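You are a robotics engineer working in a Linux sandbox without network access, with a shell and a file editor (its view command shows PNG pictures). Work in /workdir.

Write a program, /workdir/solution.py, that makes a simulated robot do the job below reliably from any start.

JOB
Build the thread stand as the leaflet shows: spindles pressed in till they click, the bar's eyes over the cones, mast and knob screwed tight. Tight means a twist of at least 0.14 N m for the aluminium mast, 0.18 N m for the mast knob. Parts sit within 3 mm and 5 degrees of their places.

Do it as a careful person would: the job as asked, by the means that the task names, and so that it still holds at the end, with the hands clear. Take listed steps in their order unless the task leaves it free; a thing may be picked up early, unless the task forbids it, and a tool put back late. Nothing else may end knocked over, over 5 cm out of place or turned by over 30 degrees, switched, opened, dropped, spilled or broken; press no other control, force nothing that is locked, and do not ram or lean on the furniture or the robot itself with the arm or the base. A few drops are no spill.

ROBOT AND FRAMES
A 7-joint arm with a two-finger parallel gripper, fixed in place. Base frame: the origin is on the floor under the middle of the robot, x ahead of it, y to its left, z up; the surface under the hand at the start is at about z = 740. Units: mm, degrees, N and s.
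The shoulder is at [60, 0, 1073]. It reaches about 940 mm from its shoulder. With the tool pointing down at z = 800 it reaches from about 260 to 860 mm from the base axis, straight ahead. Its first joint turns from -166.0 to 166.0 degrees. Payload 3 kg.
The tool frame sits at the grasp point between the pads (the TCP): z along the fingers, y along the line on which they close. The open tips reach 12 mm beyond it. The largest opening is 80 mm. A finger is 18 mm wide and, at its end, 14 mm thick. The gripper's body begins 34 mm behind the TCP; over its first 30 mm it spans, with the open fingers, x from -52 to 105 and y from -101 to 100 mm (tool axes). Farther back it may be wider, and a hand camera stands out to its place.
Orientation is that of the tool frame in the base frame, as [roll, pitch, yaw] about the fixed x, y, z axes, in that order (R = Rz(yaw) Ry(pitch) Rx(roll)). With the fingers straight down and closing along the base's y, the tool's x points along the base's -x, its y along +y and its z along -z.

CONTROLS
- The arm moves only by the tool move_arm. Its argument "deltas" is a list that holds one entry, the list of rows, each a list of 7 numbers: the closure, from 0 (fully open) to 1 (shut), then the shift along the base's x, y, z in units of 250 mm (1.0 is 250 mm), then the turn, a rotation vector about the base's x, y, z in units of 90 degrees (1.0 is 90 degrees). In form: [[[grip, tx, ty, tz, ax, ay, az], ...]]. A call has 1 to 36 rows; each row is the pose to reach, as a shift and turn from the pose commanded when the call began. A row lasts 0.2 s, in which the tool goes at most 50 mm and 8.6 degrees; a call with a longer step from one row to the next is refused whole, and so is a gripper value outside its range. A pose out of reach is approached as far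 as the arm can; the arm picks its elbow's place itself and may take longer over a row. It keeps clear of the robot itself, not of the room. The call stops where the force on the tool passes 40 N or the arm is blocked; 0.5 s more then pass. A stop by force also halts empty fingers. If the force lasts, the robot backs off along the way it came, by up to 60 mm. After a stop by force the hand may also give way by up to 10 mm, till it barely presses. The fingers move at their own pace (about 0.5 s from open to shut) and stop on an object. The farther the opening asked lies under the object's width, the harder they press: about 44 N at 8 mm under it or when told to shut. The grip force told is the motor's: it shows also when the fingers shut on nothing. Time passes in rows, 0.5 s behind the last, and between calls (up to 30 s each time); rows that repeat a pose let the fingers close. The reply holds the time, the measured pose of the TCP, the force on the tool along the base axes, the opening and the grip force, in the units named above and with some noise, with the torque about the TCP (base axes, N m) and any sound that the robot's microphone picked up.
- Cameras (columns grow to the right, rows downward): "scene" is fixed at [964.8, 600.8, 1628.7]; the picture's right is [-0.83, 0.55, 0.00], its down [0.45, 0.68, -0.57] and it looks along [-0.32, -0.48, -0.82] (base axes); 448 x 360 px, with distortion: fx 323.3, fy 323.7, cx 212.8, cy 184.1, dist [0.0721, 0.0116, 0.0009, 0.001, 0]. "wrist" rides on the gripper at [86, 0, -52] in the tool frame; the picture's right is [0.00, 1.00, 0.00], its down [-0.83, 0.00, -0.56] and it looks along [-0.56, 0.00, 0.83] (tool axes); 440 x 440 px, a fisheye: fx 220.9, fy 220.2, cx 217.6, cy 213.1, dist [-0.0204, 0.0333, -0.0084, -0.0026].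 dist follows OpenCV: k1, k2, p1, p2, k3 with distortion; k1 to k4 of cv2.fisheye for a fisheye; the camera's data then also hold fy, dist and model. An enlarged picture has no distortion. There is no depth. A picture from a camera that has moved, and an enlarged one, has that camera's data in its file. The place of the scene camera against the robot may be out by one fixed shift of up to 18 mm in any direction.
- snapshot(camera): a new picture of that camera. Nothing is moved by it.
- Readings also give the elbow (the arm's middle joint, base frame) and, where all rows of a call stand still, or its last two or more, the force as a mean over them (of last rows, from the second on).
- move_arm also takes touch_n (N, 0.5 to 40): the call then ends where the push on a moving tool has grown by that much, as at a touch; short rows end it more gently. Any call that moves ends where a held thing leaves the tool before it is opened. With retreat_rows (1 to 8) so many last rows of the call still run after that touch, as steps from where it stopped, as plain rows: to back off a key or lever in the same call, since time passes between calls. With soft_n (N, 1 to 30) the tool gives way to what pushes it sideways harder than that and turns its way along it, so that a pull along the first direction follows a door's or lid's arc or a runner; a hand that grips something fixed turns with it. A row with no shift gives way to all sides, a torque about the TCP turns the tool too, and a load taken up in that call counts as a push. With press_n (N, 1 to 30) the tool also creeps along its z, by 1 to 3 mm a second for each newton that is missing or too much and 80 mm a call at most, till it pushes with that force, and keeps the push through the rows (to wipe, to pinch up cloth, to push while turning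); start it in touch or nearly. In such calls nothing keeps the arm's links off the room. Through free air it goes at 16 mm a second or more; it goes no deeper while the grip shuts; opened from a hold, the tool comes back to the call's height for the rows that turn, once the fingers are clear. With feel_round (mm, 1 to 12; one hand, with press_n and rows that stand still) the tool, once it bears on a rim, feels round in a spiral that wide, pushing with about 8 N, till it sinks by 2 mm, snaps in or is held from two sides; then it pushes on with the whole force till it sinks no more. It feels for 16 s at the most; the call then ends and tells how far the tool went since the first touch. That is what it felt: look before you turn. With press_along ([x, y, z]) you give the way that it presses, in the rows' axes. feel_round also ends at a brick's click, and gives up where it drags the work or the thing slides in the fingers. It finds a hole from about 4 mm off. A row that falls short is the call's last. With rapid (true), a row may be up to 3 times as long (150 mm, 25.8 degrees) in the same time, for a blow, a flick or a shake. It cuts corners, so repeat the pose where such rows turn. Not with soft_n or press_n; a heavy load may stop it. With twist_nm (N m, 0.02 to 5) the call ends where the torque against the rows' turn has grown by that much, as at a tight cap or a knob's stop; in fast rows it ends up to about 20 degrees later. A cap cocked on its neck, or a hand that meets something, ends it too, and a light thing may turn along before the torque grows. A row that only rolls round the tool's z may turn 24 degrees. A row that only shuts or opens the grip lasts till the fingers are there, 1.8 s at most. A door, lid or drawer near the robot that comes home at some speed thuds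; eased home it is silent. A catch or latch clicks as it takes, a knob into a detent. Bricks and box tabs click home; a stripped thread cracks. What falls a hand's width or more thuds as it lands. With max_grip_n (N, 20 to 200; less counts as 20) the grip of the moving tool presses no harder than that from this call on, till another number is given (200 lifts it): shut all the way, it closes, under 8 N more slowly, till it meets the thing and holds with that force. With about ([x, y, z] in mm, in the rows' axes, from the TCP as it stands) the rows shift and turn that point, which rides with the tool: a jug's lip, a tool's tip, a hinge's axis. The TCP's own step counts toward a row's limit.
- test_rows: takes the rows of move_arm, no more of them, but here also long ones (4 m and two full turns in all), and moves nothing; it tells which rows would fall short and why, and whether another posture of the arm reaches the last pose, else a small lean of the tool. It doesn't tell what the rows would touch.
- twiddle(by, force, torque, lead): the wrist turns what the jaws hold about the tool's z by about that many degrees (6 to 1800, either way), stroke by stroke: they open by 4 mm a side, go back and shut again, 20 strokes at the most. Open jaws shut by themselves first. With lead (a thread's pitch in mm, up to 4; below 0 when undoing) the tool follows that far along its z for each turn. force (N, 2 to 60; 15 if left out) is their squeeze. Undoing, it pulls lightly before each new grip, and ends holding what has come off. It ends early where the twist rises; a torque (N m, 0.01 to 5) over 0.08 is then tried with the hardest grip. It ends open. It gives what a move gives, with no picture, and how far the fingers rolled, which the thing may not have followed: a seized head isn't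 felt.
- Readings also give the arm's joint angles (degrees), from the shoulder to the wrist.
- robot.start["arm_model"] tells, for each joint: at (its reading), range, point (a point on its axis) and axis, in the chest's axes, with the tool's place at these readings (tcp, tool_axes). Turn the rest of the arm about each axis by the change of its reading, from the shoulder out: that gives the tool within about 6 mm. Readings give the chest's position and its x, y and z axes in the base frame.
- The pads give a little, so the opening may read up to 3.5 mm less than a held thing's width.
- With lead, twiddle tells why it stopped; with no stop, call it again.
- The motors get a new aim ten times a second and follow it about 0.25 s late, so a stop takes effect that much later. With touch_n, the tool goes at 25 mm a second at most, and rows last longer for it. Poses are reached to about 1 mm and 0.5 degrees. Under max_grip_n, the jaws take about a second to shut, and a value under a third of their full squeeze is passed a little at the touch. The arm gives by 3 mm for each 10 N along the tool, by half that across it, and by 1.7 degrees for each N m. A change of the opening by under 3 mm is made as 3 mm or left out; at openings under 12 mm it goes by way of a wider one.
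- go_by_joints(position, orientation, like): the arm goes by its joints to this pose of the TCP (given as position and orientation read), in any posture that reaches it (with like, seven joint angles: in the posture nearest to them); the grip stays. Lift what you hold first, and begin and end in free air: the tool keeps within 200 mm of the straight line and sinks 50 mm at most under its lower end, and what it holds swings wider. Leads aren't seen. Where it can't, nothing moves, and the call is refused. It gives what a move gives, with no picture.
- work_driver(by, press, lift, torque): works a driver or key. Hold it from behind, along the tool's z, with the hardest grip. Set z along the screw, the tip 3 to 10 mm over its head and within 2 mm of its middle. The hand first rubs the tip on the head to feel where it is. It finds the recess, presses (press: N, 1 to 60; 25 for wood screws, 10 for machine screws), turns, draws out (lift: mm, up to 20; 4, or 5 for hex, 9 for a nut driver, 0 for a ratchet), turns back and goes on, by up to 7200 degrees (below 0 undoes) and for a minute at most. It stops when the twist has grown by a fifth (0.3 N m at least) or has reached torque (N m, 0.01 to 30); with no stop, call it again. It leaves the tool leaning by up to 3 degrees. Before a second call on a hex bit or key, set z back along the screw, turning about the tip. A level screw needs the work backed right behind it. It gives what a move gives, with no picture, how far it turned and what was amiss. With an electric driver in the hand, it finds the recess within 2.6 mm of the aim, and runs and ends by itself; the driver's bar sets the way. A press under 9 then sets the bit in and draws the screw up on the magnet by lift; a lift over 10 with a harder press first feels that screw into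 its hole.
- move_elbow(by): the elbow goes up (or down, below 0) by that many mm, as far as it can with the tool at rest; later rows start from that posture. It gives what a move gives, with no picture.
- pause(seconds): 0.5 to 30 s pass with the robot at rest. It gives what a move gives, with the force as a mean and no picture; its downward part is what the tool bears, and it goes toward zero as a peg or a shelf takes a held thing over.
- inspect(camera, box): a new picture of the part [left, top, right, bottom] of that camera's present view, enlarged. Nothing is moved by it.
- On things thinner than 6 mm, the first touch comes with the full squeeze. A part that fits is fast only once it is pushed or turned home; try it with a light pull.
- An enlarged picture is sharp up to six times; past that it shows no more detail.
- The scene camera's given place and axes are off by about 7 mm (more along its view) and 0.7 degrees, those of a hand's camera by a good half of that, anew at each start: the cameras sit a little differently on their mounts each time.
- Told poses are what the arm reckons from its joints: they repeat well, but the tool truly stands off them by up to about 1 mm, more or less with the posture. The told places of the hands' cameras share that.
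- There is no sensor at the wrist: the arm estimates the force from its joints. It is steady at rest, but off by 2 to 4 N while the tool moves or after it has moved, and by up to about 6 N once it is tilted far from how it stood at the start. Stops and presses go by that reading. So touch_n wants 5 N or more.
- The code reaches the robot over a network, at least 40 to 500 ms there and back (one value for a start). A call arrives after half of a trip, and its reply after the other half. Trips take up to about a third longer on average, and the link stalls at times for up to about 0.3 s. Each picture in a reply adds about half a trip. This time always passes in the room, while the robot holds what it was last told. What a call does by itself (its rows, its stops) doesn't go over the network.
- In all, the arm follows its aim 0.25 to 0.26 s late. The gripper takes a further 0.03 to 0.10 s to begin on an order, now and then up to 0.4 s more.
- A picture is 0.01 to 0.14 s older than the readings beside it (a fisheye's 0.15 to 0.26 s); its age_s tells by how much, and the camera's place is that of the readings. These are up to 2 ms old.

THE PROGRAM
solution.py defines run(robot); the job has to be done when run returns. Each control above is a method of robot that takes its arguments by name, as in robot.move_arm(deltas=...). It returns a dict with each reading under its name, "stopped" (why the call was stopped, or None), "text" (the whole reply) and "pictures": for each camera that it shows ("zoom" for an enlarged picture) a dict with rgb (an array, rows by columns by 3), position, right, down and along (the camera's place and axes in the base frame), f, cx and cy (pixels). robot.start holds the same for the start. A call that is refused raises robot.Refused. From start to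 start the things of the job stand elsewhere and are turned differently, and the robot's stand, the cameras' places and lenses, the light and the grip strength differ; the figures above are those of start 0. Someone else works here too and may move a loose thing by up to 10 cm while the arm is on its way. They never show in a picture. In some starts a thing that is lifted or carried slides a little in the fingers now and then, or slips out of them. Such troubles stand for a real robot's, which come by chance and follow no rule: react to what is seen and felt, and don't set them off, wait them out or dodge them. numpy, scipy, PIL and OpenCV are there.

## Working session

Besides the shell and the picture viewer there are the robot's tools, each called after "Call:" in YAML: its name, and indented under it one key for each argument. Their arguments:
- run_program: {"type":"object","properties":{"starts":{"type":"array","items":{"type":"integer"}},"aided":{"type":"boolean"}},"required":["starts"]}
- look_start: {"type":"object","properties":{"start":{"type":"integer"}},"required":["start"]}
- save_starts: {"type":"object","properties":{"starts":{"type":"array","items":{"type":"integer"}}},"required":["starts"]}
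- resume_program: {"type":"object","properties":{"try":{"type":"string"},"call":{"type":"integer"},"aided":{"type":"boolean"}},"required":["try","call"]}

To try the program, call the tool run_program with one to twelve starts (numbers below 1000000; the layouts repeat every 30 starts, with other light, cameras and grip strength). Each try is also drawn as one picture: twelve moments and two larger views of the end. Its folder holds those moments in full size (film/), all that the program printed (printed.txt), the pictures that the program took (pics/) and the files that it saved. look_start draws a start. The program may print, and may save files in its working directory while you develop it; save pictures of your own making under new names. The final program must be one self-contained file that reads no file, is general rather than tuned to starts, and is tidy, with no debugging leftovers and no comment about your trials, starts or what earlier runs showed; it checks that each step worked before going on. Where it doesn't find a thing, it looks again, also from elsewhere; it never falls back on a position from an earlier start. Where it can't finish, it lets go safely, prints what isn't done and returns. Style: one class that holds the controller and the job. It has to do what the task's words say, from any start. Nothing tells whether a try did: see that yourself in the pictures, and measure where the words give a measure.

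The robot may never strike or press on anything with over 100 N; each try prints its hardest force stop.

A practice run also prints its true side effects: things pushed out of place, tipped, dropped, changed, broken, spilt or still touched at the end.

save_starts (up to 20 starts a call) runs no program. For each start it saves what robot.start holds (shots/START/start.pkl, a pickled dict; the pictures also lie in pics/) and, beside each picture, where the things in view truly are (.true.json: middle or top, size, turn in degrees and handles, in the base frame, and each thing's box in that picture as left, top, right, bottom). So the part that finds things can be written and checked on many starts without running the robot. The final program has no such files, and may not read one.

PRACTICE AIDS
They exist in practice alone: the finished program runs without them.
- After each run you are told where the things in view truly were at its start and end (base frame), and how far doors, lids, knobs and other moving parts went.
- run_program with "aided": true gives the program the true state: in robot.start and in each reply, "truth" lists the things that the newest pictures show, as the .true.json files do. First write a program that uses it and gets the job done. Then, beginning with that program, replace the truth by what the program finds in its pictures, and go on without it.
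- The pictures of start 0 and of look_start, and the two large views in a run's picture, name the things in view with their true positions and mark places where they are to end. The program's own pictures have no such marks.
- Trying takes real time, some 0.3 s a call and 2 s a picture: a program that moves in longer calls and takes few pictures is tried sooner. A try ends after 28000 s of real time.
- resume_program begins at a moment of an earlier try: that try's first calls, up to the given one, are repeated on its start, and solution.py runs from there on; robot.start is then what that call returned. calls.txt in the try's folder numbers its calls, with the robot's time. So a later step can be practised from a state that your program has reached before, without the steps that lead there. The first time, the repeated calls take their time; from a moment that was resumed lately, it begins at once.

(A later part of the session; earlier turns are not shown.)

```bash
cd /workdir && cat src/a_head.py src/b_motion.py
```

```text
"""Builds the thread stand in the leaflet's order: spindles, mast, holders, cones, bar, knob.

Lengths are in mm, angles in degrees, poses are 4 x 4 matrices in the base frame. A thing's own
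frame has its origin in the middle of its underside and z pointing to its top.
"""
import functools
import itertools
from collections import namedtuple

import cv2
import numpy as np
from scipy.sparse.csgraph import dijkstra
from scipy.spatial.transform import Rotation

UP = np.array([0.0, 0.0, 1.0])
TABLE = 740.0
BOARD = 8.0

# The foot: its x runs from the red marks to the blue ones.
SOCKET_X, SOCKET_TOP = 58.0, 30.0
# Where parts are kept on their board, the rack. The other board is the tray.
ON_RACK = {'first spindle': (-70, 45, 8), 'second spindle': (-10, 45, 8), 'mast': (62, 45, 8), 'bar': (-25, -45, 16)}
# The rack's empty mast socket holds the knob on its rim, high enough for turning it over.
CRADLE = (62, 45, 26)

# Bodies for the collision checks: rounds are (x, y, z0, z1, r0, r1), boxes (x0, x1, y0, y1, z0, z1).
ROUNDS = {
    'spindle': [(0, 0, 0, 105, 6, 6)],
    'mast': [(0, 0, 0, 20, 9, 9), (0, 0, 20, 148, 6, 6), (0, 0, 148, 174, 12, 12), (0, 0, 174, 192, 3, 3)],
    'holder': [(0, 0, 0, 3, 28, 28), (0, 0, 3, 32, 17.3, 15)],
    'cone': [(0, 0, 0, 6, 21, 21), (0, 0, 6, 99, 27, 18.7), (0, 0, 99, 105, 11.5, 11.5)],
    'knob': [(0, 0, 0, 16, 15, 15)],
    'foot': [(-58, 0, 16, 30, 13, 13), (58, 0, 16, 30, 13, 13), (0, 0, 16, 22, 12, 12), (0, 0, 22, 35, 4, 4)],
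    'rack': [(-70, 45, 8, 23, 13, 13), (-10, 45, 8, 23, 13, 13), (62, 45, 8, 28, 15.5, 15.5)],
}
BOXES = {
    'foot': [(-100, 100, -47.5, 47.5, 0, 16)],
    'bar': [(-70, 70, -10, 10, 0, 8)],
    'tray': [(-100, 100, -85, 85, 0, 8)],
    'rack': [(-100, 100, -85, 85, 0, 8), (-68, -60, -63, -27, 8, 16), (10, 18, -63, -27, 8, 16)],
}
# The leaflet is a wedge: its printed face rises from y = 0 and leans back along +y.
LEAFLET_HALF, LEAFLET_LEAN, LEAFLET_TOP, LEAFLET_DEPTH = 210.0, 153.0, 265.0, 193.0

# The hand in the tool frame, and one finger from its pad's face outward.
HAND_BOXES = [(-20, 20, -101, 101, -55, -34), (-23, 23, -101, 101, -80, -55), (-26, 26, -101, 103, -112, -80),
              (-13, 13, 44, 103, -128, -112), (-38, 38, -88, -20, -148, -111), (-52, -30, -17, 17, -84, -47),
              (76, 108, -12, 12, -84, -51), (26, 52, -5, 5, -100, -80), (52, 78, -5, 5, -89, -69)]
HAND_ROUNDS = [(0, 0, -160, -111, 45, 45), (0, 0, -111, -94, 32, 32)]
FINGER_BOXES = [(-9, 9, 0, 14, -7, 12), (-10, 10, 8, 21, -17, -7), (-11, 11, 11, 27, -34, -17)]
# About how far the hand moves for a degree of each joint.
JOINT_LEVERS = np.array([16.0, 16, 10, 10, 5, 5, 5])
CAMERA_AT = np.array([86.0, 0.0, -52.0])
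CAMERA_ALONG = np.array([-0.5629, 0.0, 0.8265])

# Colours as ranges of log(red / green), log(blue / green) and log(brightness / the picture's median).
COLOURS = {
    'red': (0.45, 9, -0.5, 0.4, -9, 9), 'blue': (-9, 0.1, 0.3, 9, -9, 9), 'yellow': (-0.1, 0.33, -9, -0.55, -9, 9),
    'orange': (0.37, 1.1, -9, -0.55, -9, 9), 'wood': (-0.02, 0.45, -1.0, -0.08, -0.6, 9),
    'white': (-0.06, 0.17, -0.2, 0.12, -0.05, 9), 'iron': (-0.03, 0.4, -0.3, 0.25, -9, 0.1),
    'metal': (-0.2, 0.3, -0.5, 0.2, -9, 9), 'mat': (-0.4, -0.02, -0.35, 0.1, -9, 9),
}
# What shows of a turned part: rings (z, r), flanks (z0, r0, z1, r1) and belts of colour (z, r, colour).
TURNED = {
    'spindle': ([(105, 5), (104, 6), (1, 6)], [(2, 6, 103, 6)], [(z, 6, 'wood') for z in (25, 50, 75, 100)]),
    'mast': ([(191.3, 2), (174, 12), (151, 12), (18, 9), (0, 9)],
             [(1, 9, 17, 9), (22, 6, 146, 6), (151, 12, 173, 12), (176, 3, 189, 3)],
             [(60, 6, 'metal'), (120, 6, 'metal'), (160, 12, 'metal')]),
    'holder': ([(31.1, 6.5), (32, 13.5), (3, 28), (0.5, 28), (0, 6.5)], [(4, 17.3, 30, 15)],
               [(32, 11, 'white'), (3, 23, 'white'), (0, 20, 'white'), (18, 16, 'white')]),
    'cone': ([(105, 11.5), (105, 10), (98.5, 17.5), (96, 18.7), (7.7, 26.9), (0, 20.8)],
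             [(9, 26.9, 95, 18.8), (100, 11.8, 105, 11.5)],
             [(15, 26.4, None), (40, 24, None), (65, 22, None), (90, 19.6, None)]),
    'knob': ([(16, 12.1), (12, 14.7), (0, 14.7), (0, 3)], [(1, 14.9, 11, 14.9)],
             [(16, 8, 'orange'), (6, 15, 'orange'), (0, 10, 'orange')]),
}
# How a thing may rest, as (tilt of its z, height of its middle), and the slack of its pose about that.
RESTS = {
    'spindle': [(0, 52.5), (90, 6)], 'mast': [(0, 96), (89, 11)], 'holder': [(0, 16), (115, 19), (180, 16)],
    'cone': [(0, 52.5), (95, 22.5), (180, 52.5)], 'knob': [(0, 8), (90, 15), (180, 8)], 'bar': [(0, 4), (90, 10)],
    'foot': [(0, 17.5)], 'tray': [(0, 4)], 'leaflet': [(0, LEAFLET_TOP / 2)],
}
FOUND, SEEN_IN_HAND = 0.27, 0.12
FLAT_SLACK = np.array([5.0, 5, 0, 0, 0, 3])
FREE_SLACK = np.array([4.0, 4, 4, 8, 8, 8])
HELD_SLACK = np.array([0.15, 0.4, 0.5, 0.1, 0.4, 0.1])
FLANK_WEIGHT = np.array([1, 0.15])
SLIDES = np.arange(-7.5, 26, 0.75)
SWINGS = 7 * np.sinh(np.arange(-70, 71) * 0.04)

# The steps in the leaflet's order, each with the place of its part on the foot.
SEATS = {
    'first spindle': (-SOCKET_X, 0, 16), 'second spindle': (SOCKET_X, 0, 16), 'mast': (0, 0, 22),
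    'first holder': (-SOCKET_X, 0, 30), 'second holder': (SOCKET_X, 0, 30),
    'red cone': (-SOCKET_X, 0, 33), 'blue cone': (SOCKET_X, 0, 33), 'bar': (0, 0, 197), 'knob': (0, 0, 205),
}
# How a part is handled: the points (x, z) to take it at; then, as heights over its seat, where it enters,
# where it is surely in and where the hand stops; last, the play of the fit.
Handling = namedtuple('Handling', 'points entry inside low play')
HANDLING = {
    'spindle': Handling([(0, 85), (0, 78), (0, 55), (8, 64), (10.5, 64)], 14, 7, 1.3, 1.8),
    'mast': Handling([(0, 168), (0, 160), (3.5, 112), (5.5, 112), (4.5, 130), (4.5, 90)], 13, 8.5, 5, 1.4),
    'holder': Handling([(0, 28), (0, 32), (0, 22), (0, 12)], 91, 75, 37, 1.8),
    'cone': Handling([(0, 86), (0, 77), (0, 62), (0, 46), (0, 30), (0, 17)], 88, 15, 0, 3.5),
    'bar': Handling([(0, 13.5), (0, 15), (24, 13.5), (-24, 13.5), (48, 14), (-48, 14)], 17, 9, 0, 1.1),
    'knob': Handling([(0, 15), (0, 17.5), (0, 10), (0, 1), (0, -2)], 9, 7.9, 6.5, 1.1),
}
# A part's pose in the tool frame when it was gripped, and the way down in that frame.
Pick = namedtuple('Pick', 'in_hand down')
GRIP_TILTS = (0, 6, 12, 24, 36, 48, 60, 75, 90, 115, 135, 155)
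BAR_ROLLS = (0, 8, -8, 15, -15)
# The twist that counts as tight (N m), the thread's pitch and its length.
Thread = namedtuple('Thread', 'tight pitch length')
THREADS = {'mast': Thread(0.14, 1.25, 5.0), 'knob': Thread(0.18, 1.0, 6.0)}
FIRM_TWIST, MOST_TWIST = 0.31, 0.6
HOVER = 25.0


def unit(v):
    v = np.asarray(v, float)
    return v / (np.linalg.norm(v, axis=-1, keepdims=True) + 1e-12)


def turn(vector):
    """Rotation matrices for rotation vectors in degrees."""
    vector = np.asarray(vector, float)
    return Rotation.from_rotvec(vector.reshape(-1, 3), degrees=True).as_matrix().reshape(vector.shape + (3,))


def turn_vector(matrix):
    return Rotation.from_matrix(matrix.reshape(-1, 3, 3)).as_rotvec(degrees=True).reshape(matrix.shape[:-1])


def pose(place=(0, 0, 0), axes=np.eye(3)):
    place, axes = np.asarray(place, float), np.asarray(axes, float)
    out = np.zeros(np.broadcast_shapes(place.shape[:-1], axes.shape[:-2]) + (4, 4))
    out[..., :3, :3], out[..., :3, 3], out[..., 3, 3] = axes, place, 1.0
    return out


def shifted(poses, by):
    return pose(poses[..., :3, 3] + by, poses[..., :3, :3])


def on_table(where):
    return shifted(where, (TABLE - where[2, 3]) * UP)


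def apply(poses, points):
    return np.asarray(points, float) @ np.swapaxes(poses[..., :3, :3], -1, -2) + poses[..., None, :3, 3]


def yawed(yaw):
    return turn(np.multiply.outer(yaw, UP))


def tool_axes(yaw, tilt=0.0):
    """The tool pointing down with its x at this yaw, then tilted so that the camera's side rises."""
    return yawed(yaw) @ turn(np.multiply.outer(tilt, [0.0, -1.0, 0.0])) @ np.diag([1.0, -1.0, -1.0])


def swing(start, end):
    """The shortest rotation vector that takes one direction to another."""
    across = np.cross(start, end)
    angle = np.degrees(np.arctan2(np.linalg.norm(across, axis=-1), np.sum(start * end, axis=-1)))
    return unit(across) * angle[..., None]


def angle_between(a, b):
    return np.degrees(np.arccos(np.clip(np.sum(unit(a) * unit(b), axis=-1), -1, 1)))


def between(a, b, part):
    """Poses that lie these parts of the way from a to b."""
    part = np.asarray(part, float)[..., None]
    return pose(a[:3, 3] + part * (b - a)[:3, 3], turn(part * turn_vector(b[:3, :3] @ a[:3, :3].T)) @ a[:3, :3])


def near(a, b, distance, angle):
    return (np.linalg.norm(a[:3, 3] - b[:3, 3]) < distance
            and np.linalg.norm(turn_vector(a[:3, :3] @ b[:3, :3].T)) < angle)


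def skin(boxes=(), rounds=(), gap=8.0):
    """Points on the surface of these bodies."""
    def spread(a, b):
        return np.linspace(a, b, max(2, int(np.ceil(abs(b - a) / gap)) + 1))
    points = []
    for box in boxes:
        grid = np.array(list(itertools.product(*(spread(*box[i:i + 2]) for i in (0, 2, 4)))))
        points.append(grid[(np.isclose(grid, box[0::2]) | np.isclose(grid, box[1::2])).any(axis=1)])
    for x, y, z0, z1, r0, r1 in rounds:
        around = np.linspace(0, 2 * np.pi, max(8, int(2 * np.pi * r0 / gap)), endpoint=False)
        for z in spread(z0, z1):
            r = np.interp(z, (z0, z1), (r0, r1))
            points.append(np.c_[x + r * np.cos(around), y + r * np.sin(around), np.full(len(around), z)])
    return np.vstack(points)


def grouped(points, splits=6):
    """The points halved again and again into groups of near ones."""
    groups = np.resize(points, (1, -(-len(points) // 2 ** splits) * 2 ** splits, 3))
    for _ in range(splits):
        widest = np.ptp(groups, axis=1).argmax(axis=1)
        order = np.argsort(groups[np.arange(len(groups)), :, widest], axis=1)
        groups = np.take_along_axis(groups, order[..., None], axis=1).reshape(2 * len(groups), -1, 3)
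    return groups


def distance_to(kind, points):
    """Signed distance from points in a thing's own frame to its body."""
    def outside(*gaps):
        return np.sqrt(sum(np.maximum(g, 0) ** 2 for g in gaps)) + np.minimum(np.maximum.reduce(gaps), 0)
    x, y, z = np.moveaxis(points, -1, 0)
    if kind == 'leaflet':
        face = (z * LEAFLET_LEAN - y * LEAFLET_TOP) / np.hypot(LEAFLET_LEAN, LEAFLET_TOP)
        return outside(np.abs(x) - LEAFLET_HALF, np.maximum.reduce([face, z - LEAFLET_TOP, y - LEAFLET_DEPTH])) - 4
    gaps = [outside(np.maximum(x0 - x, x - x1), np.maximum(y0 - y, y - y1), np.maximum(z0 - z, z - z1))
            for x0, x1, y0, y1, z0, z1 in BOXES.get(kind, ())]
    gaps += [outside(np.hypot(x - cx, y - cy) - np.interp(z, (z0, z1), (r0, r1)), np.maximum(z0 - z, z - z1))
             for cx, cy, z0, z1, r0, r1 in ROUNDS.get(kind, ())]
    return np.minimum.reduce(gaps)


def ring(x, y, z, radius, count=16):
    around = np.linspace(0, 2 * np.pi, count, endpoint=False)
    cos, sin, zero = np.cos(around), np.sin(around), np.zeros(count)
    return np.c_[x + radius * cos, y + radius * sin, z + zero, -sin, cos, zero]


def stroke(start, end, gap=6.0):
    """Points and directions along a straight edge."""
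    way = np.subtract(end, start)
    count = max(2, int(np.linalg.norm(way) / gap))
    return np.c_[start + np.outer((np.arange(count) + 0.5) / count, way), np.tile(unit(way), (count, 1))]


def oblong(x, y, z, half_x, half_y, gap=6.0, corner=0.0):
    edges = [stroke((x - half_x + corner, y + s * half_y, z), (x + half_x - corner, y + s * half_y, z), gap) for s in (-1, 1)]
    edges += [stroke((x + s * half_x, y - half_y + corner, z), (x + s * half_x, y + half_y - corner, z), gap) for s in (-1, 1)]
    return np.vstack(edges)


def flat_look(kind):
    """The edges (points and directions) and the colour spots of a thing that is not turned."""
    def spots(xs, ys, z, colour):
        return [((x, y, z), colour) for x in xs for y in ys]
    if kind == 'foot':
        edges = [oblong(x, y, 16, 14, 4, 3.0) for x in (-SOCKET_X, SOCKET_X) for y in (-36, 36)]
        edges += [oblong(0, 0, 13, 100, 47.5, 9.0, 27)]
        edges += [ring(x, 0, SOCKET_TOP, r, 12) for x in (-SOCKET_X, SOCKET_X) for r in (13, 6.5)]
        colours = spots((-66, -50), (-36, 36), 16, 'red') + spots((50, 66), (-36, 36), 16, 'blue')
        colours += spots((-85, -28, 28, 85), (-18, 18), 16, 'iron')
    elif kind == 'bar':
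        holes = [(0, 3.5)] + [(x, r) for x in (-SOCKET_X, SOCKET_X) for r in (4, 6)]
        edges = [oblong(0, 0, z, 70, 10, 4.0) for z in (0, 8)] + [ring(x, 0, z, r, 12) for z in (0, 8) for x, r in holes]
        colours = [spot for ys, z in (((-4, 4), 0), ((-4, 4), 8), ((-10, 10), 4))
                   for spot in spots((-45, -30, -15, 15, 30, 45), ys, z, 'yellow')]
    elif kind == 'leaflet':
        corners = [[(x, 0, 1), (x, LEAFLET_LEAN, LEAFLET_TOP)] for x in (-LEAFLET_HALF, LEAFLET_HALF)]
        edges = [stroke(*side, 10.0) for side in corners] + [stroke(*side, 10.0) for side in zip(*corners)]
        colours = [spot for part in (0.03, 0.25, 0.5, 0.75, 0.97) for spot in
                   spots((-200, -140, -60, 60, 140, 200), [part * LEAFLET_LEAN], part * LEAFLET_TOP, 'white')]
    else:
        edges = [oblong(0, 0, BOARD, 100, 85, 9.0)]
        colours = spots((-90, -35, 30, 90), (-76, -10, 20, 76), BOARD, 'wood')
    return np.vstack(edges), colours


def turned_look(kind, eye):
    """The same for a turned part, seen from an eye in the plane of its x and z."""
    rings, flanks, belts = TURNED[kind]
    edges = [ring(0, 0, z, r, int(12 + r)) for z, r in rings]
    for z0, r0, z1, r1 in flanks:
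        cos = np.clip((r0 + (r1 - r0) / (z1 - z0) * (eye[2] - z0)) / eye[0], -1, 1)
        for sin in np.sqrt(1 - cos ** 2) * np.array([-1, 1]):
            edge = stroke((r0 * cos, r0 * sin, z0), (r1 * cos, r1 * sin, z1), 4.0)
            edges.append(edge * (1, 1, 1, *[sin != 0] * 3))
    return np.vstack(edges), [(point[:3], colour) for z, r, colour in belts for point in ring(0, 0, z, r, 7)]


def bearing_of(vector):
    return np.degrees(np.arctan2(vector[..., 1], vector[..., 0]))


def kind_of(name):
    return name.split()[-1]


class Setback(Exception):
    """A step did not work as planned; it may be tried again."""


class ThreadStandBuilder:

    def __init__(self, robot):
        self.robot = robot
        self.reading = robot.start
        self.aim = self.tool
        self.heard = ''
        model = robot.start['arm_model']
        chest = pose(robot.start['chest position'], np.array(robot.start['chest axes']).T)
        self.joint_zero = np.array(model['at'], float)
        self.joint_range = np.array(model['range'], float)
        self.joint_points = apply(chest, model['point'])
        self.joint_axes = unit(np.array(model['axis']) @ chest[:3, :3].T)
        self.tool_zero = chest @ pose(model['tcp'], Rotation.from_matrix(np.array(model['tool_axes']).T).as_matrix())
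< truncated lines 308-372 >
...) @ self.tool_zero, points, directions

    def converge(self, joints, goals, rounds, elbow_up=False):
        """Takes the least joint motion toward the goals, as the arm does. Gives joints and their room."""
        for _ in range(rounds + 1):
            tools, points, directions = self.forward(joints)
            miss = np.c_[(goals[:, :3, 3] - tools[:, :3, 3]) / 1000,
                         np.radians(turn_vector(goals[:, :3, :3] @ np.swapaxes(tools[:, :3, :3], 1, 2)))]
            slopes = np.concatenate([np.cross(directions, tools[:, None, :3, 3] - points) / 1000, directions], axis=2)
            if elbow_up:
                slopes[:, 2] = 0
            normal = np.swapaxes(slopes, 1, 2) @ slopes + 1e-4 * np.eye(6)
            step = np.degrees(slopes @ np.linalg.solve(normal, miss[..., None]))[..., 0]
            joints = joints + step / np.maximum(1, np.abs(step).max(axis=1, keepdims=True) / 30)
        if elbow_up:
            joints[:, 6] = (joints[:, 6] - self.joint_range[6].mean() + 180) % 360 + self.joint_range[6].mean() - 180
        return joints, np.where(np.abs(miss).max(axis=1) < 0.002, self.joint_room(joints), -90)

    def joint_room(self, joints):
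        """The degrees left to a joint's limit, to a stretched elbow or to a folded wrist."""
        room = np.minimum(joints - self.joint_range[:, 0], self.joint_range[:, 1] - joints).min(axis=1)
        return np.minimum.reduce([room, joints[:, 3] - 28, 145 - joints[:, 5]])

    def postures(self, goals):
        """Elbow-up joint angles for tool poses, with the degrees left to the nearest limit."""
        wrists = goals[:, :3, 3] - 200 * goals[:, :3, 2] - self.joint_points[0]
        bearing = bearing_of(wrists)
        seeds = np.tile([0.0, 20, 0, 100, 0, 60, 0], (len(goals), 1))
        seeds[:, 0], seeds[:, 6] = bearing, bearing + 180 - self.split(goals)[1]
        return self.converge(self.converge(seeds, goals, 10, elbow_up=True)[0], goals, 3)

    @staticmethod
    def split(poses):
        """A tool's orientation as the swing of its z from straight down, and the yaw before that swing."""
        lean = swing(-UP, poses[..., :3, 2])
        level = np.swapaxes(turn(lean), -1, -2) @ poses[..., :3, :3]
        return lean, bearing_of(level[..., 0])

    # ------------------------------------------------------------------ clearance

    def around(self):
        """The things that are not in the hand."""
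        return {name: where for name, where in self.things.items() if name != self.held}

    def clearance(self, tools, joints=None, opening=None, load=None, things=None, cap=30.0):
        """For each tool pose, the gap from hand, load (points in the tool frame) and arm to all around."""
        finger = self.finger_skin + (0, (self.opening if opening is None else opening) / 2, 0)
        own = np.vstack([self.hand_skin, finger, finger * (1, -1, 1)] + ([] if load is None else [load]))
        groups = grouped(own)
        middles = groups.mean(axis=1)
        centres, radii = apply(tools, middles), np.linalg.norm(groups - middles[:, None], axis=2).max(axis=1)
        gaps = np.minimum(cap, (tools[:, 2, :3] @ own.T).min(axis=1) + tools[:, 2, 3] - self.floor)
        if joints is not None:
            balls, sizes = self.arm_balls(joints)
            gaps = np.minimum(gaps, (balls[..., 2] - sizes).min(axis=1) - self.floor)
            centres, radii = np.concatenate([centres, balls], axis=1), np.r_[radii, sizes]
        for name, where in (self.around() if things is None else things).items():
            kind, back = kind_of(name), np.linalg.inv(where)
            low, high = self.bounds(kind)
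            local = apply(back, centres)
            outside = np.maximum.reduce(np.moveaxis(np.maximum(low - local, local - high), -1, 0))
            rows, columns = np.nonzero(outside < radii + gaps[:, None])
            if not len(rows):
                continue
            apart, hand = distance_to(kind, local[rows, columns]) - radii[columns], columns < len(groups)
            hand &= apart < gaps[rows]
            apart[hand] = distance_to(kind, apply(back @ tools[rows[hand]], groups[columns[hand]])).min(axis=1)
            np.minimum.at(gaps, rows, apart)
        return gaps

    @staticmethod
    @functools.cache
    def bounds(kind):
        if kind == 'leaflet':
            return np.array([-LEAFLET_HALF, 0, 0]) - 8, np.array([LEAFLET_HALF, LEAFLET_DEPTH, LEAFLET_TOP]) + 8
        boxes = list(BOXES.get(kind, ())) + [(x - r, x + r, y - r, y + r, z0, z1)
                                             for x, y, z0, z1, r, _ in ROUNDS.get(kind, ())]
        return np.min(boxes, axis=0)[0::2], np.max(boxes, axis=0)[1::2]

    def arm_balls(self, joints):
        """Balls that enclose the arm from the shoulder to the flange."""
        tools, points, directions = self.forward(joints)
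        elbow, wrist, along, side = points[:, 3], points[:, 5], directions[:, 4], directions[:, 5]
        housing = [tools[:, :3, 3] - back * tools[:, :3, 2] for back in (180, 207, 235)]
        balls = [(centre, 50) for centre in housing]
        balls += [(elbow + aside * directions[:, 3], 78) for aside in (-58, 0, 58)]
        balls += [(points[:, 1] + out * directions[:, 2], 80) for out in (150, 210, 270)]
        balls += [((housing[1] + wrist) / 2, 56)]
        balls += [(wrist - back * along + aside * side, size) for back, aside, size in
                  ((0, 0, 58), (0, 70, 58), (60, 82, 46), (115, 80, 46), (170, 55, 54), (215, 15, 60), (260, 0, 60),
                   (305, 0, 60))]
        return np.stack([centre for centre, _ in balls], axis=1), np.array([size for _, size in balls], float)

    @staticmethod
    def skin_of(name):
        return skin(BOXES.get(kind_of(name), ()), ROUNDS.get(kind_of(name), ()))

    def width_in(self, name, in_hand, margin=0.0):
        """How wide a part is between the pads, or within a margin about them."""
        x, y, z = apply(in_hand, skin(BOXES.get(kind_of(name), ()), ROUNDS.get(kind_of(name), ()), gap=3.0)).T
        return 2 * np.abs(y[(np.abs(x) < 9 + margin) & (np.abs(z - 3) < 9 + margin)]).max(initial=0)

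    def opening_for(self, name, in_hand):
        """The opening with which the fingers pass a part. Those at the mast's shaft must pass its head too."""
        return min(80.0, self.width_in(name, in_hand, 60.0 if name == 'mast' else 2.0) + 13)

    def load_points(self):
        """The held thing's surface in the tool frame."""
        return apply(self.in_hand, self.skin_of(self.held)) if self.held else None

    # ------------------------------------------------------------------ moving

    def line(self, start, end, spin=0, step=40.0, turn_step=7.5):
        """Poses from start (left out) to end; spin adds whole turns of yaw to the shorter way round."""
        (lean0, yaw0), (lean1, yaw1) = self.split(start), self.split(end)
        yaw = (yaw1 - yaw0 + 180) % 360 - 180 + 360 * spin
        shift = end[:3, 3] - start[:3, 3]
        count = max(np.linalg.norm(shift) / step, (abs(yaw) + np.linalg.norm(lean1 - lean0)) / turn_step, 1)
        part = np.linspace(0, 1, int(np.ceil(count)) + 1)[1:]
        return pose(start[:3, 3] + part[:, None] * shift,
                    turn(lean0 + part[:, None] * (lean1 - lean0)) @ tool_axes(yaw0 + part * yaw))

    def run_rows(self, poses, **options):
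        """Drives the tool through these poses, easing into the last. Gives the reason if it was stopped.

        Rows count from the pose last commanded, which is kept in self.aim and checked against the readings.
        """
        if not options:
            before = poses[-2] if len(poses) > 1 else self.aim
            poses = np.concatenate([poses[:-1], between(before, poses[-1], [0.6, 0.85, 0.95, 0.985, 1.0])])
        poses = np.concatenate([poses, poses[-1:]])
        for chunk in np.array_split(poses, 1 + len(poses) // 20):
            rows = np.c_[np.full(len(chunk), self.closure), (chunk - self.aim)[:, :3, 3] / 250,
                         turn_vector(chunk[:, :3, :3] @ self.aim[:3, :3].T) / 90]
            stopped = self.call('move_arm', deltas=[rows.tolist()], **options)['stopped']
            if stopped:
                return stopped
            self.aim = chunk[-1]
        if np.linalg.norm(self.reading['force']) < 4.5:
            self.aim = between(self.aim, self.tool, 0.25 if near(self.aim, self.tool, 1.8, 0.8) else 0.9)
        return None

    def slide(self, goal, step=15.0, **options):
        """A straight move that may end at a touch. Gives the reason if it was stopped."""
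        return self.run_rows(self.line(self.aim, goal, step=step, turn_step=5.0), **options)

    def set_opening(self, width, **options):
        self.closure = float(np.clip(1 - width / 80, 0, 1))
        return self.call('move_arm', deltas=[[[self.closure] + [0.0] * 6] * 2], **options)

    def routes(self, start, goal):
        """Corner poses of plain ways from start to goal, the low and short ones first, and the leg on which to turn."""
        low = min(start[2, 3], goal[2, 3])
        yield [start, goal], 0
        for height in (low + 30, low + 70, low + 120, low + 180, 1080, 1160, 1240):
            above = [shifted(end, UP * max(0, height - end[2, 3])) for end in (start, goal)]
            yield [start, *above, goal], 1
            for push in (70, 140) if 'leaflet' in self.things else ():
                outer = [shifted(end, -push * self.things['leaflet'][:3, 1]) for end in above]
                yield [start, above[0], *outer, above[1], goal], 2
            for pull in (70, 160):
                yield [start, *(shifted(end, -pull * unit(end[:3, 3] * (1, 1, 0))) for end in above), goal], 1

    def plain_ways(self, goal, goal_joints):
        """Rows along each of the routes, turning the way round that the last joint allows."""
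        change = goal_joints - self.joints
        shortest = (self.split(goal)[1] - self.split(self.aim)[1] + 180) % 360 - 180
        spin = int(np.round((change[0] + change[2] - change[6] - shortest) / 360))
        for corners, turning_leg in self.routes(self.aim, goal):
            yield np.concatenate([self.line(a, b, spin * (i == turning_leg), 30.0 if self.held else 45.0)
                                  for i, (a, b) in enumerate(zip(corners, corners[1:]))
                                  if i == turning_leg or not np.allclose(a, b, atol=0.01)])

    def winding_ways(self, goal, goal_joints, clear):
        """Rows along the shortest ways through a net of random postures, whose links are checked as they are needed."""
        random, count = np.random.default_rng(), 600
        spread = np.exp(random.uniform(np.log(15), np.log(200), (count, 1)))
        stops = between(self.aim, goal, np.clip(random.uniform(-0.6, 1.6, count), 0, 1))
        shifts, leans = spread * random.normal(size=(2, count, 3))
        shifts[:, 2] = np.abs(shifts[:, 2])
        stops = pose(stops[:, :3, 3] + shifts, turn(leans * (0.06, 0.06, 0.5)) @ stops[:, :3, :3])
        nodes, room = self.postures(stops)
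        nodes = np.vstack([self.converge(self.bent_joints[None], self.aim[None], 3)[0], goal_joints,
                           nodes[room > 10][clear(stops[room > 10], nodes[room > 10], 3.0)]])
        lengths = np.abs(nodes[:, None] - nodes) @ JOINT_LEVERS
        costs, legs = lengths ** 1.2 + 60, {}
        for _ in range(400):
            distances, onward = dijkstra(costs, indices=1, return_predecessors=True)
            if np.isinf(distances[0]):
                return
            links = [(0, onward[0])]
            while links[-1][1] != 1:
                links.append((links[-1][1], onward[links[-1][1]]))
            for a, b in links:
                if (a, b) not in legs:
                    joints = np.linspace(nodes[a], nodes[b], 2 + int(lengths[a, b] / 35))[1:]
                    legs[a, b] = self.forward(joints)[0]
                    if not clear(legs[a, b], joints, 1.0).all():
                        break
            else:
                yield np.concatenate([legs[link] for link in links])
                a, b = links[random.integers(len(links))]
            costs[a, b] = costs[b, a] = np.inf

    def find_way(self, goal, winding=False):
        """Rows to the goal that keep clear of all things and of the joints' limits, or None."""
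        ends, load = np.array([self.aim, goal]), self.load_points()
        (goal_joints,), (goal_room,) = self.postures(goal[None])
        if goal_room < 0:
            return None
        end_gaps = self.clearance(ends, np.array([self.joints, goal_joints]), load=load)
        least_room = min(3, self.joint_room(self.joints[None])[0] - 1)

        def clear(poses, joints, extra):
            away = np.linalg.norm(poses[:, None, :3, 3] - ends[:, :3, 3], axis=2)
            wanted = (end_gaps - 1.5 + slope * away + np.minimum(extra, away / 10)).min(axis=1, initial=most + extra)
            return self.clearance(poses, joints, load=load) >= wanted

        def passable(rows):
            fine = np.concatenate([self.line(a, b, step=12.0, turn_step=4.0) for a, b in zip([self.aim, *rows], rows)])
            if not clear(fine, None, 0.0).all():
                return False
            joints = [self.bent_joints[None]]
            for row in rows:
                after, room = self.converge(joints[-1], row[None], 3)
                if room[0] < least_room:
                    return False
                joints.append(after)
            return clear(rows, np.vstack(joints[1:]), -3.0).all()
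        for most, slope in ((20, 0.05), (8, 0)):
            ways = self.winding_ways(goal, goal_joints, clear) if winding else self.plain_ways(goal, goal_joints)
            for rows in filter(passable, itertools.islice(ways, 40)):
                return rows
        return None

    def lift_elbow(self, swivel=8.0):
        """Brings the elbow back to the top if it has swung aside by more than this. The tool stays where it is."""
        if abs(self.joints[2]) > 20:
            self.call('move_elbow', by=150)
        wanted = self.postures(self.aim[None])[0][0]
        halfway = self.forward((self.joints + wanted)[None] / 2)[0][0]
        if abs(self.joints[2]) > swivel and near(halfway, self.aim, 10, 4) and np.abs(wanted - self.joints).max() < 60:
            self.aim = self.tool
            self.call('go_by_joints', position=self.reading['position'], orientation=self.reading['orientation'],
                      like=wanted.tolist())

    def travel(self, goal):
        """Takes the tool to a pose in free air."""
        for swivel, winding in ((30, False), (8, True), (0, True)):
            self.lift_elbow(swivel)
            rows = self.find_way(goal, winding)
            if rows is not None:
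                return self.follow(rows)
        raise Setback('no clear way')

    def follow(self, rows):
        stopped = self.run_rows(rows)
        if stopped:
            raise Setback(f'stopped on the way: {stopped}')
```

```bash
cd /workdir && cat src/h_job.py src/z_run.py
```

```text
    # ------------------------------------------------------------------ the job

    def off_seat(self, name):
        """Looks at a part on the stand. Gives its distance from its seat, its lean, and for the bar how far it is askew."""
        built, self.built = self.built, [other for other in self.built if other != name]
        self.things[name] = self.seat(name)
        try:
            if not self.measure(name):
                raise Setback(f'the {name} is not seen in its place')
        finally:
            self.built = built
        miss = np.linalg.inv(self.seat(name)) @ self.things[name]
        return (np.linalg.norm(apply(miss, [self.middle(name)]) - self.middle(name)), angle_between(miss[:3, 2], UP),
                ((bearing_of(miss[:3, 0]) + 90) % 180 - 90) * (name == 'bar'))

    def sits(self, name):
        distance, lean, askew = self.off_seat(name)
        return distance < 2.8 and max(lean, abs(askew)) < 3.5

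    def straighten_bar(self):
        """Sets the bar's eyes over the cones. Once the knob is tight, the bar can no longer be turned."""
        for _ in range(4):
            askew = self.off_seat('bar')[2]
            if abs(askew) < 2:
                return
            self.swing_bar(-askew)
        raise Setback('the bar stays askew')

    def entered(self, name):
        """Whether a part that has to be pressed or screwed home already stands in its fit."""
        miss = np.linalg.inv(self.seat(name)) @ self.things[name]
        return (np.hypot(*miss[:2, 3]) < 6 and angle_between(miss[:3, 2], UP) < 10
                and -4 < miss[2, 3] < HANDLING[kind_of(name)].entry and (name in THREADS or 'spindle' in name))

    def mount(self, name):
        """One step of the leaflet."""
        kind = kind_of(name)
        if self.held != name:
            if self.held:
                self.put_aside()
            views = self.locate(name)
            if not self.entered(name):
                self.pick_up(name, *self.choose_grip(name, views))
        elif self.misses == 2:
            self.locate('foot')
        if self.held:
            self.lower(name, self.bring(name))
        if kind == 'spindle':
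            return self.press_home(name)
        if name == 'knob':
            self.screw_near(name)
            self.straighten_bar()
        if name in THREADS:
            self.screw_tight(name)
        else:
            self.let_go(HANDLING[kind].entry - HANDLING[kind].low + HOVER)
        if not self.sits(name):
            raise Setback(f'the {name} does not sit in its place')

    def prepare(self):
        self.survey()
        self.calibrate()

    def make_ready(self, name):
        """Moves a part now if the half-built stand would leave no way to take it to its seat."""
        if self.held:
            self.put_aside()
        if name in self.things and not self.direct_grip(name, self.things[name], self.world_at(name)):
            self.choose_grip(name, self.locate(name))

    def recover(self):
        """Gets the hand free after a setback. A part that is still held stays in it."""
        if self.held and not self.holding():
            del self.things[self.held]
            self.held = None
        if not self.held and self.opening < 60:
            self.set_opening(self.opening + 10)
        if self.clearance(self.tool[None], load=self.load_points())[0] < 15 and self.floor == TABLE:
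            self.slide(shifted(self.aim, 2 * HOVER * UP), step=5.0, touch_n=20)

    def attempt(self, step, *arguments, tries=6):
        """Runs a step, and again after each setback. Tells whether it worked."""
        for _ in range(tries):
            try:
                step(*arguments)
                return True
            except (Setback, self.robot.Refused) as setback:
                print(f'Setback: {setback}.')
                self.recover()
        return False

    def finish(self):
        """Sees that the bar has stayed straight, and takes the hand clear."""
        if self.held:
            self.put_aside()
        if 'bar' in self.built and not self.sits('bar'):
            self.built.remove('bar')
        self.overview(bearing_of(self.centre('foot')))

    def run(self):
        if self.attempt(self.prepare):
            for name in SEATS:
                self.attempt(self.make_ready, name, tries=2)
            for name in SEATS:
                if not self.attempt(self.mount, name):
                    break
                self.built.append(name)
                self.move_built()
            self.attempt(self.finish, tries=2)
        left = [name for name in SEATS if name not in self.built]
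        print('Not done: ' + ', '.join(left) + '.' if left else 'The thread stand is built.')


def run(robot):
    ThreadStandBuilder(robot).run()
```

```bash
cd /workdir && sed -n 1,85p src/b_motion.py
```

```text
class ThreadStandBuilder:

    def __init__(self, robot):
        self.robot = robot
        self.reading = robot.start
        self.aim = self.tool
        self.heard = ''
        model = robot.start['arm_model']
        chest = pose(robot.start['chest position'], np.array(robot.start['chest axes']).T)
        self.joint_zero = np.array(model['at'], float)
        self.joint_range = np.array(model['range'], float)
        self.joint_points = apply(chest, model['point'])
        self.joint_axes = unit(np.array(model['axis']) @ chest[:3, :3].T)
        self.tool_zero = chest @ pose(model['tcp'], Rotation.from_matrix(np.array(model['tool_axes']).T).as_matrix())
        self.hand_skin = skin(HAND_BOXES, HAND_ROUNDS)
        self.finger_skin = skin(FINGER_BOXES, gap=6.0)
        self.closure = float(np.clip(1 - robot.start['gripper_width'] / 80, 0, 1))
        self.camera_error = np.zeros(6)
        self.floor = TABLE + LEAFLET_TOP
        self.overviews = []
        self.first_overviews = []
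        self.ruled_out = []
        self.calibrated = False
        self.looks = {}
        self.things = {}
        self.held = None
        self.in_hand = None
        self.picked = None
        self.misses = 0
        self.built = []
        self.lenses = {camera: self.view_of(picture, camera == 'wrist')
                       for camera, picture in robot.start['pictures'].items()}

    # ------------------------------------------------------------------ readings

    def call(self, control, **arguments):
        reply = getattr(self.robot, control)(**arguments)
        if 'position' in reply:
            self.reading = reply
        self.heard += ' '.join(line for line in reply['text'].splitlines() if line.startswith('heard'))
        if self.held:
            self.things[self.held] = self.tool @ self.in_hand
        if control == 'twiddle':
            self.closure = float(np.clip(1 - self.opening / 80, 0, 1))
        if control == 'twiddle' or reply.get('stopped') or 'press_n' in arguments:
            self.aim = self.tool
        return reply

    @property
    def tool(self):
        axes = Rotation.from_euler('xyz', self.reading['orientation'], degrees=True).as_matrix()
        return pose(self.reading['position'], axes)

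    @property
    def joints(self):
        return np.array(self.reading['joint angles'], float)

    @property
    def bent_joints(self):
        """The joints to plan from: a fully stretched elbow would not show which way it bends."""
        return np.where(np.arange(7) == 3, np.maximum(self.joints, 38), self.joints)

    @property
    def opening(self):
        return self.reading['gripper_width']

    # ------------------------------------------------------------------ kinematics

    def forward(self, joints):
        """The tool's poses and the joints' points and axes, for rows of joint angles."""
        angles = np.radians(joints - self.joint_zero)
        axes, shift = np.tile(np.eye(3), (len(joints), 1, 1)), np.zeros((len(joints), 3))
        points, directions = np.empty((2, len(joints), 7, 3))
        for i, (point, (x, y, z)) in enumerate(zip(self.joint_points, self.joint_axes)):
            points[:, i], directions[:, i] = axes @ point + shift, axes @ (x, y, z)
            cross, angle = np.array([[0, -z, y], [z, 0, -x], [-y, x, 0]]), angles[:, i, None, None]
            axes = axes @ (np.eye(3) + np.sin(angle) * cross + (1 - np.cos(angle)) * (cross @ cross))
            shift = points[:, i] - axes @ point
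        return pose(shift, axes) @ self.tool_zero, points, directions

    def converge(self, joints, goals, rounds, elbow_up=False):
        """Takes the least joint motion toward the goals, as the arm does. Gives joints and their room."""
        for _ in range(rounds + 1):
```

```bash
cd /workdir && cat src/g_handle.py
```

```text
    # ------------------------------------------------------------------ handling parts

    def rise(self, height):
        self.follow(self.line(self.aim, shifted(self.aim, height * UP), step=15.0))

    def comes_loose(self):
        """Lifts the gripped part out of where it is. If it is fast or bears something else, lets go of it."""
        start, name = self.aim, self.held
        on_stand = np.hypot(*(self.things[name] - self.seat(name))[:2, 3]) < 12
        height = 2 * HOVER + on_stand * HANDLING[kind_of(name)].entry
        stopped = self.slide(shifted(start, height * UP), step=5.0, touch_n=12)
        if not self.holding():
            raise Setback(f'the {name} has slipped out')
        if stopped:
            self.slide(start, step=2.0, touch_n=12)
            self.let_go()
        return not stopped

    def pick_up(self, name, tool, in_hand, views):
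        self.take(name, tool, in_hand, views)
        if not self.comes_loose():
            raise Setback(f'the {name} does not come loose')

    def holding(self):
        return self.held is not None and self.opening > 4

    def take(self, name, tool, in_hand, views=()):
        """Comes straight down on a part and grips it. With the views it was measured in, it looks once more."""
        self.set_opening(self.opening_for(name, in_hand))
        self.travel(shifted(tool, 2 * HOVER * UP))
        self.lift_elbow()
        if views:
            planned, before = tool, self.things[name]
            seen = self.refine(name, [*views, self.picture_of(name)])
            tool = self.things[name] @ np.linalg.inv(before) @ tool
            if not seen or not near(planned, tool, 4, 10):
                raise Setback(f'the {name} has been moved')
        self.slide(shifted(tool, 1.6 * HOVER * UP))
        self.slide(tool, step=5.0, touch_n=10)
        if not near(self.tool, tool, 2.5, 2):
            raise Setback(f'the fingers met something at the {name}')
        self.set_opening(0)
        if not -7 < self.opening - self.width_in(name, in_hand) < 4:
            raise Setback(f'the {name} is not in the fingers')
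        miss = (np.linalg.inv(self.tool) @ tool)[:3, 3]
        self.held, self.in_hand = name, shifted(in_hand, miss * (1, 0, 1))
        self.picked, self.misses = Pick(self.in_hand, -self.tool[2, :3]), 0

    def let_go(self, height=2 * HOVER):
        name, self.held = self.held, None
        self.set_opening(self.opening_for(name, self.in_hand))
        self.rise(height)

    def held_pose(self, name, looks, swings):
        """Where a part shows in the hand, and its score. It may have slid along the pads or turned between them."""
        tool, pads, views = self.tool, pose((0, 0, 3)), [views[-1] for views in looks]

        def fitted(in_hand, slack, reach):
            return np.linalg.inv(tool) @ self.fit(name, tool @ in_hand, views, slack, tool @ pads, reach)

        def merits(in_hands, blur):
            support, length = self.held_support(name, in_hands, looks, blur)
            return support @ FLANK_WEIGHT / outline, 0.5 * support[:, 1] / (length[:, 1] + 0.05)
        roll = 10.0 if abs(self.picked.in_hand[2, 1]) > 0.05 else 0.2
        gripped = fitted(self.picked.in_hand, np.array([0, 0.8, 0, roll, 0, 0]), 2.0)
        downs = unit(np.array([-tool[2, :3], self.picked.down]) * (1, 0, 1))
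        downs = downs[:1 + (angle_between(*downs) > 20)]
        down, slides, swings = (grid.ravel() for grid in np.meshgrid(range(len(downs)), SLIDES, swings))
        poses = self.nudged(name, gripped, np.c_[slides[:, None] * downs[down], np.outer(swings, (0, 1, 0))], pads)
        doubt = 0.005 * np.log1p(np.abs(slides)) + 0.01 * np.log1p(np.abs(swings)) + 0.04 * (swings != 0)
        outline = (self.held_support(name, poses[swings == 0], looks, 0.7)[1] @ FLANK_WEIGHT).max()
        merit = np.concatenate([sum(merits(some, 0.7)) for some in np.array_split(poses, 9)]) - doubt
        bests = list({np.argmax(merit - (np.abs(swings) > limit)) for limit in (0, 5, 20, 90)})
        fits = np.array([fitted(poses[best], HELD_SLACK, 1.5) for best in bests])
        scores, flanks = merits(fits, 0.5)
        best = np.argmax(scores + flanks - doubt[bests])
        return fits[best], scores[best] - doubt[bests[best]]

    def look_at_load(self):
        if not self.holding():
            raise Setback(f'the {self.held} has slipped out')
        views = [self.close_up(self.tool[:3, 3], 80)]
        if np.ptp(self.bounds(kind_of(self.held)), axis=0).max() > 60:
            views.append(self.close_up(apply(self.things[self.held], [(0, 0, 10)])[0], 220 if self.held == 'bar' else 90))
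        return views

    def likely_swings(self):
        """How the held part may have turned between the pads, as sets of angles to try one after the other.

        One that hangs in balance and has touched nothing is expected to slide at most. The mast's shaft lies fast
        in the pads' groove.
        """
        in_hand, down = self.picked
        if self.held == 'mast' and abs(in_hand[0, 2]) > 0.9:
            return [[0.0]]
        lever = np.cross(apply(in_hand, [self.middle(self.held)])[0] - (0, 0, 3), down)[1]
        steady = abs(lever) < 8 and angle_between(-self.tool[2, :3], down) < 20 and not self.misses
        return [[0.0], SWINGS] if steady else [SWINGS]

    def check_hold(self):
        """Looks at the held part. What seems to be a shift is looked at again from higher up, before another background."""
        name, looks, trials = self.held, [[view] for view in self.look_at_load()], self.likely_swings()
        in_hand, score = self.held_pose(name, looks, trials[0])
        if score > SEEN_IN_HAND and near(in_hand, self.in_hand, 1.3, 2):
            return
        self.rise(HOVER)
        looks = [views + [view] for views, view in zip(looks, self.look_at_load())]
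        for swings in trials:
            in_hand, score = self.held_pose(name, looks, swings)
            if score > SEEN_IN_HAND:
                if not near(in_hand, self.in_hand, 1.3, 2):
                    self.in_hand = in_hand
                return

    def foot_in_place(self):
        """Sees whether the foot stands where it did, if enough of it shows from here."""
        view, before = self.close_up(self.centre('foot'), 230), self.things['foot']
        shown = self.edge_matches('foot', before, view, 1.0)
        if not shown or len(shown[0]) < 0.3 * len(flat_look('foot')[0]):
            return True
        return self.refine('foot', [view]) and near(self.things['foot'], before, 2, 1.5)

    def bring(self, name):
        """Carries the held part over its seat. Gives the tool's pose for taking it down there."""
        handling, located = HANDLING[kind_of(name)], False
        for _ in range(5):
            best = self.seat_tool(name, self.in_hand, self.around())
            if best is None:
                self.put_aside()
                raise Setback(f'the {name} needs another grip')
            on_foot = np.linalg.inv(self.things['foot']) @ best[1] @ self.in_hand
            self.travel(shifted(best[1], (handling.entry - handling.low + HOVER) * UP))
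            self.lift_elbow()
            if not located and not self.foot_in_place():
                located = bool(self.locate('foot'))
                continue
            self.check_hold()
            goal = self.things['foot'] @ on_foot @ np.linalg.inv(self.in_hand)
            if near(goal, best[1], 4, 4):
                return goal
        raise Setback(f'the {name} does not keep still in the hand')

    def clicked(self):
        return 'snap' in self.heard or 'click' in self.heard

    def lower(self, name, goal):
        """Takes the held part down into its fit. After two misses it also tries round about."""
        spindle, handling = kind_of(name) == 'spindle', HANDLING[kind_of(name)]
        depth = handling.entry - handling.low
        asides = [np.zeros(3), *ring(0, 0, 0, handling.play, 6)[:, :3], *ring(0, 0, 0, 1.9 * handling.play, 9)[:, :3]]
        self.heard = ''

        def height():
            return self.tool[2, 3] - goal[2, 3] + handling.low
        for aside in asides if self.misses > 1 else asides[:1]:
            above = shifted(goal, aside + (depth + 6) * UP)
            self.follow(self.line(self.aim, above, step=15.0))
            self.slide(shifted(goal, aside - 4 * UP), step=2.0 if depth < 20 else 3.5, touch_n=10)
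            if spindle and self.holding() and handling.inside < height() < handling.entry + (-1 if aside.any() else 5):
                self.call('move_arm', deltas=[[[self.closure] + [0.0] * 6] * 4], press_n=14, feel_round=4,
                          press_along=[0, 0, -1])
            if not self.holding():
                raise Setback(f'the {name} has slipped out')
            beside = (spindle or name in THREADS) and height() < handling.low - 2.5
            if height() < handling.inside and not beside or spindle and self.clicked():
                return
            self.rise(max(0, above[2, 3] - self.aim[2, 3]))
            if beside:
                break
        self.misses += 1
        raise Setback(f'the {name} does not go into its place')

    def grip_in_line(self, name, lean):
        """Has a part that stands in its fit in the fingers, with the tool within `lean` degrees of its axis."""
        if self.held:
            if angle_between(self.tool[:3, 2], -UP) < lean and np.hypot(*(self.tool - self.seat(name))[:2, 3]) < 1.2 * lean:
                return
            self.let_go()
        self.things[name] = shifted(self.seat(name), (self.things[name] - self.seat(name))[2, 3] * UP)
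        straight = [(merit, in_hand) for merit, in_hand in self.holds(name) if angle_between(in_hand[:3, 2], -UP) < lean]
        for _, tool, in_hand in self.grips(name, self.things[name], self.things, straight):
            return self.take(name, tool, in_hand)
        raise Setback(f'the {name} cannot be taken from above')

    def press_home(self, name):
        """Pushes a spindle that stands in its socket down till it clicks. Without a click, a pull tells."""
        for force in (29, 36):
            if not self.clicked():
                self.grip_in_line(name, 15.0)
                self.slide(shifted(self.aim, -36 * UP), step=2.0, touch_n=force)
        if self.clicked():
            self.let_go()
        elif self.comes_loose():
            self.misses += 1
            raise Setback(f'the {name} has not clicked')

    def roll(self, angle):
        """Turns the tool about its z. Tells whether a high twist has stopped it."""
        return 'torque' in (self.slide(self.aim @ pose(axes=yawed(angle)), twist_nm=MOST_TWIST) or '')

    def last_turn(self, name):
        """Turns a thread's head on in short strokes till it has twice borne a firm twist. Gives the lesser of the two.

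        The wrist's reading drifts while the arm moves, so the twist is read as what goes when the fingers open.
        """
        self.roll(min(0.0, 30 - self.joints[6]))
        twists = [0.0, 0.0]
        for _ in range(12):
            if sorted(twists)[-2] > FIRM_TWIST:
                break
            self.set_opening(0)
            stopped, loaded = self.roll(6.0), np.array(self.reading['wrist_torque'])
            self.set_opening(self.opening_for(name, self.in_hand))
            twists.append(MOST_TWIST if stopped else (self.reading['wrist_torque'] - loaded) @ self.tool[:3, 2])
        return sorted(twists)[-2]

    def twiddle(self, name, by):
        """Turns a part on along its thread with a light grip. Tells whether the twist rose."""
        self.held, thread = None, THREADS[name]
        return bool(self.call('twiddle', by=by, force=20, torque=thread.tight + 0.07, lead=thread.pitch)['stopped'])

    def screw_near(self, name):
        """Runs a part down its thread, but leaves most of the last turn."""
        self.grip_in_line(name, 2.5)
        seat, thread = self.seat(name), THREADS[name]
        turns = min((self.things[name] - seat)[2, 3], thread.length) / thread.pitch - 0.7
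        for _ in range(3 if turns > 0.5 else 0):
            if self.twiddle(name, 360 * turns / 3):
                break
        self.held, self.things[name] = None, shifted(seat, UP)
        self.set_opening(self.opening_for(name, self.in_hand))
        self.rise(2 * HOVER)

    def screw_tight(self, name):
        """Runs a part down to the end of its thread, then tightens it."""
        self.grip_in_line(name, 2.5)
        lowest, enough, twist = self.tool[2, 3] - THREADS[name].length - 3, THREADS[name].tight + 0.03, 0.0
        for count in range(6):
            if twist < enough and self.tool[2, 3] > lowest:
                twist = self.last_turn(name) if self.twiddle(name, 1800) or count > 1 else 0.0
        self.rise(2 * HOVER)
        if twist < enough:
            raise Setback(f'the {name} has not come tight')

    def swing_bar(self, angle):
        """Takes the bar by an end and turns it about the mast."""
        seat = self.seat('bar')
        arc = seat @ pose(axes=yawed(np.linspace(0, angle, 2 + int(abs(angle) / 3)))) @ np.linalg.inv(seat)
        others = {name: where for name, where in self.things.items() if name != 'bar'}
        ends = [(merit, in_hand) for merit, in_hand in self.holds('bar') if abs(in_hand[0, 3]) > 30]
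        for _, tool, in_hand in self.grips('bar', self.things['bar'], self.things, ends):
            joints, room = self.postures(arc @ tool)
            if (room.min() > 5 and np.ptp(joints[:, 6]) < 180
                    and self.clearance(arc @ tool, joints, self.opening_for('bar', in_hand), things=others).min() > 1):
                self.take('bar', tool, in_hand)
                self.run_rows(arc[1:] @ self.aim, touch_n=10)
                return self.let_go()
        raise Setback('the bar cannot be turned')

    def put_aside(self):
        """Puts the held part down at a free place, from where it can be taken and seated."""
        parking = self.parking(self.held, [self.in_hand])
        if parking is None:
            raise Setback(f'there is no place for the {self.held}')
        self.put_down(parking[1])

    def put_down(self, tool):
        where = tool @ self.in_hand
        self.travel(shifted(tool, HOVER * UP))
        self.check_hold()
        tool = where @ np.linalg.inv(self.in_hand)
        self.follow(self.line(self.aim, shifted(tool, 12 * UP), step=15.0))
        self.slide(shifted(tool, -3 * UP), step=2.0, touch_n=8)
        self.let_go()

    def set_aside(self, name, views):
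        """Moves a part to a better place, if it can be picked up. Tells whether it did."""
        grips = self.best_grips(name, self.things[name])
        parking = grips and self.parking(name, [in_hand for _, _, in_hand in grips])
        if parking:
            self.pick_up(name, *grips[parking[0]][1:], views)
            self.put_down(parking[1])
        return bool(parking)

    def shove(self, name):
        """Pushes a part a little way with the fingertips; a bar on its edge tips over. Tells whether it could."""
        for start, end in self.shoves(name):
            self.set_opening(0)
            self.travel(shifted(start, 2 * HOVER * UP))
            self.lift_elbow()
            if not self.slide(start, step=5.0, touch_n=8):
                self.slide(end, step=4.0, touch_n=8)
                self.slide(between(self.aim, start, 0.15), step=4.0)
            self.rise(2 * HOVER)
            self.things[name] = shifted(self.things[name], 0.7 * (end - start)[:3, 3])
            return True
        return False

    def in_the_way(self, name):
        """A loose part that keeps the hand from this one, or None."""
        others = [other for other in SEATS if other in self.things and other not in (name, *self.built)]
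        others.sort(key=lambda other: (kind_of(other) in ('spindle', 'mast'), np.linalg.norm(self.centre(other) - self.centre(name))))
        for count in (1, 2):
            for gone in itertools.combinations([other for other in others if np.linalg.norm(self.centre(other) - self.centre(name)) < 220], count):
                if any(self.grips(name, self.things[name], {key: self.things[key] for key in self.things.keys() - gone})):
                    return gone[0]
        return None

    def choose_grip(self, name, views):
        """A grip that will seat the part at its turn, and the views in which it was last measured.

        Where there is none, the part is moved first, or else what is in the way.
        """
        for _ in range(5):
            things = self.world_at(name)
            grip = self.direct_grip(name, self.things[name], things)
            if grip:
                return *grip[1:], views
            if not any(self.seat_tool(name, in_hand, things) for _, in_hand in self.holds(name)):
                raise Setback(f'the place of the {name} is out of reach')
            if not self.set_aside(name, views):
                other = self.in_the_way(name)
                if not (other and self.set_aside(other, self.locate(other)) or self.shove(name)):
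                    break
            views = self.locate(name)
        raise Setback(f'the {name} cannot be gripped')
```

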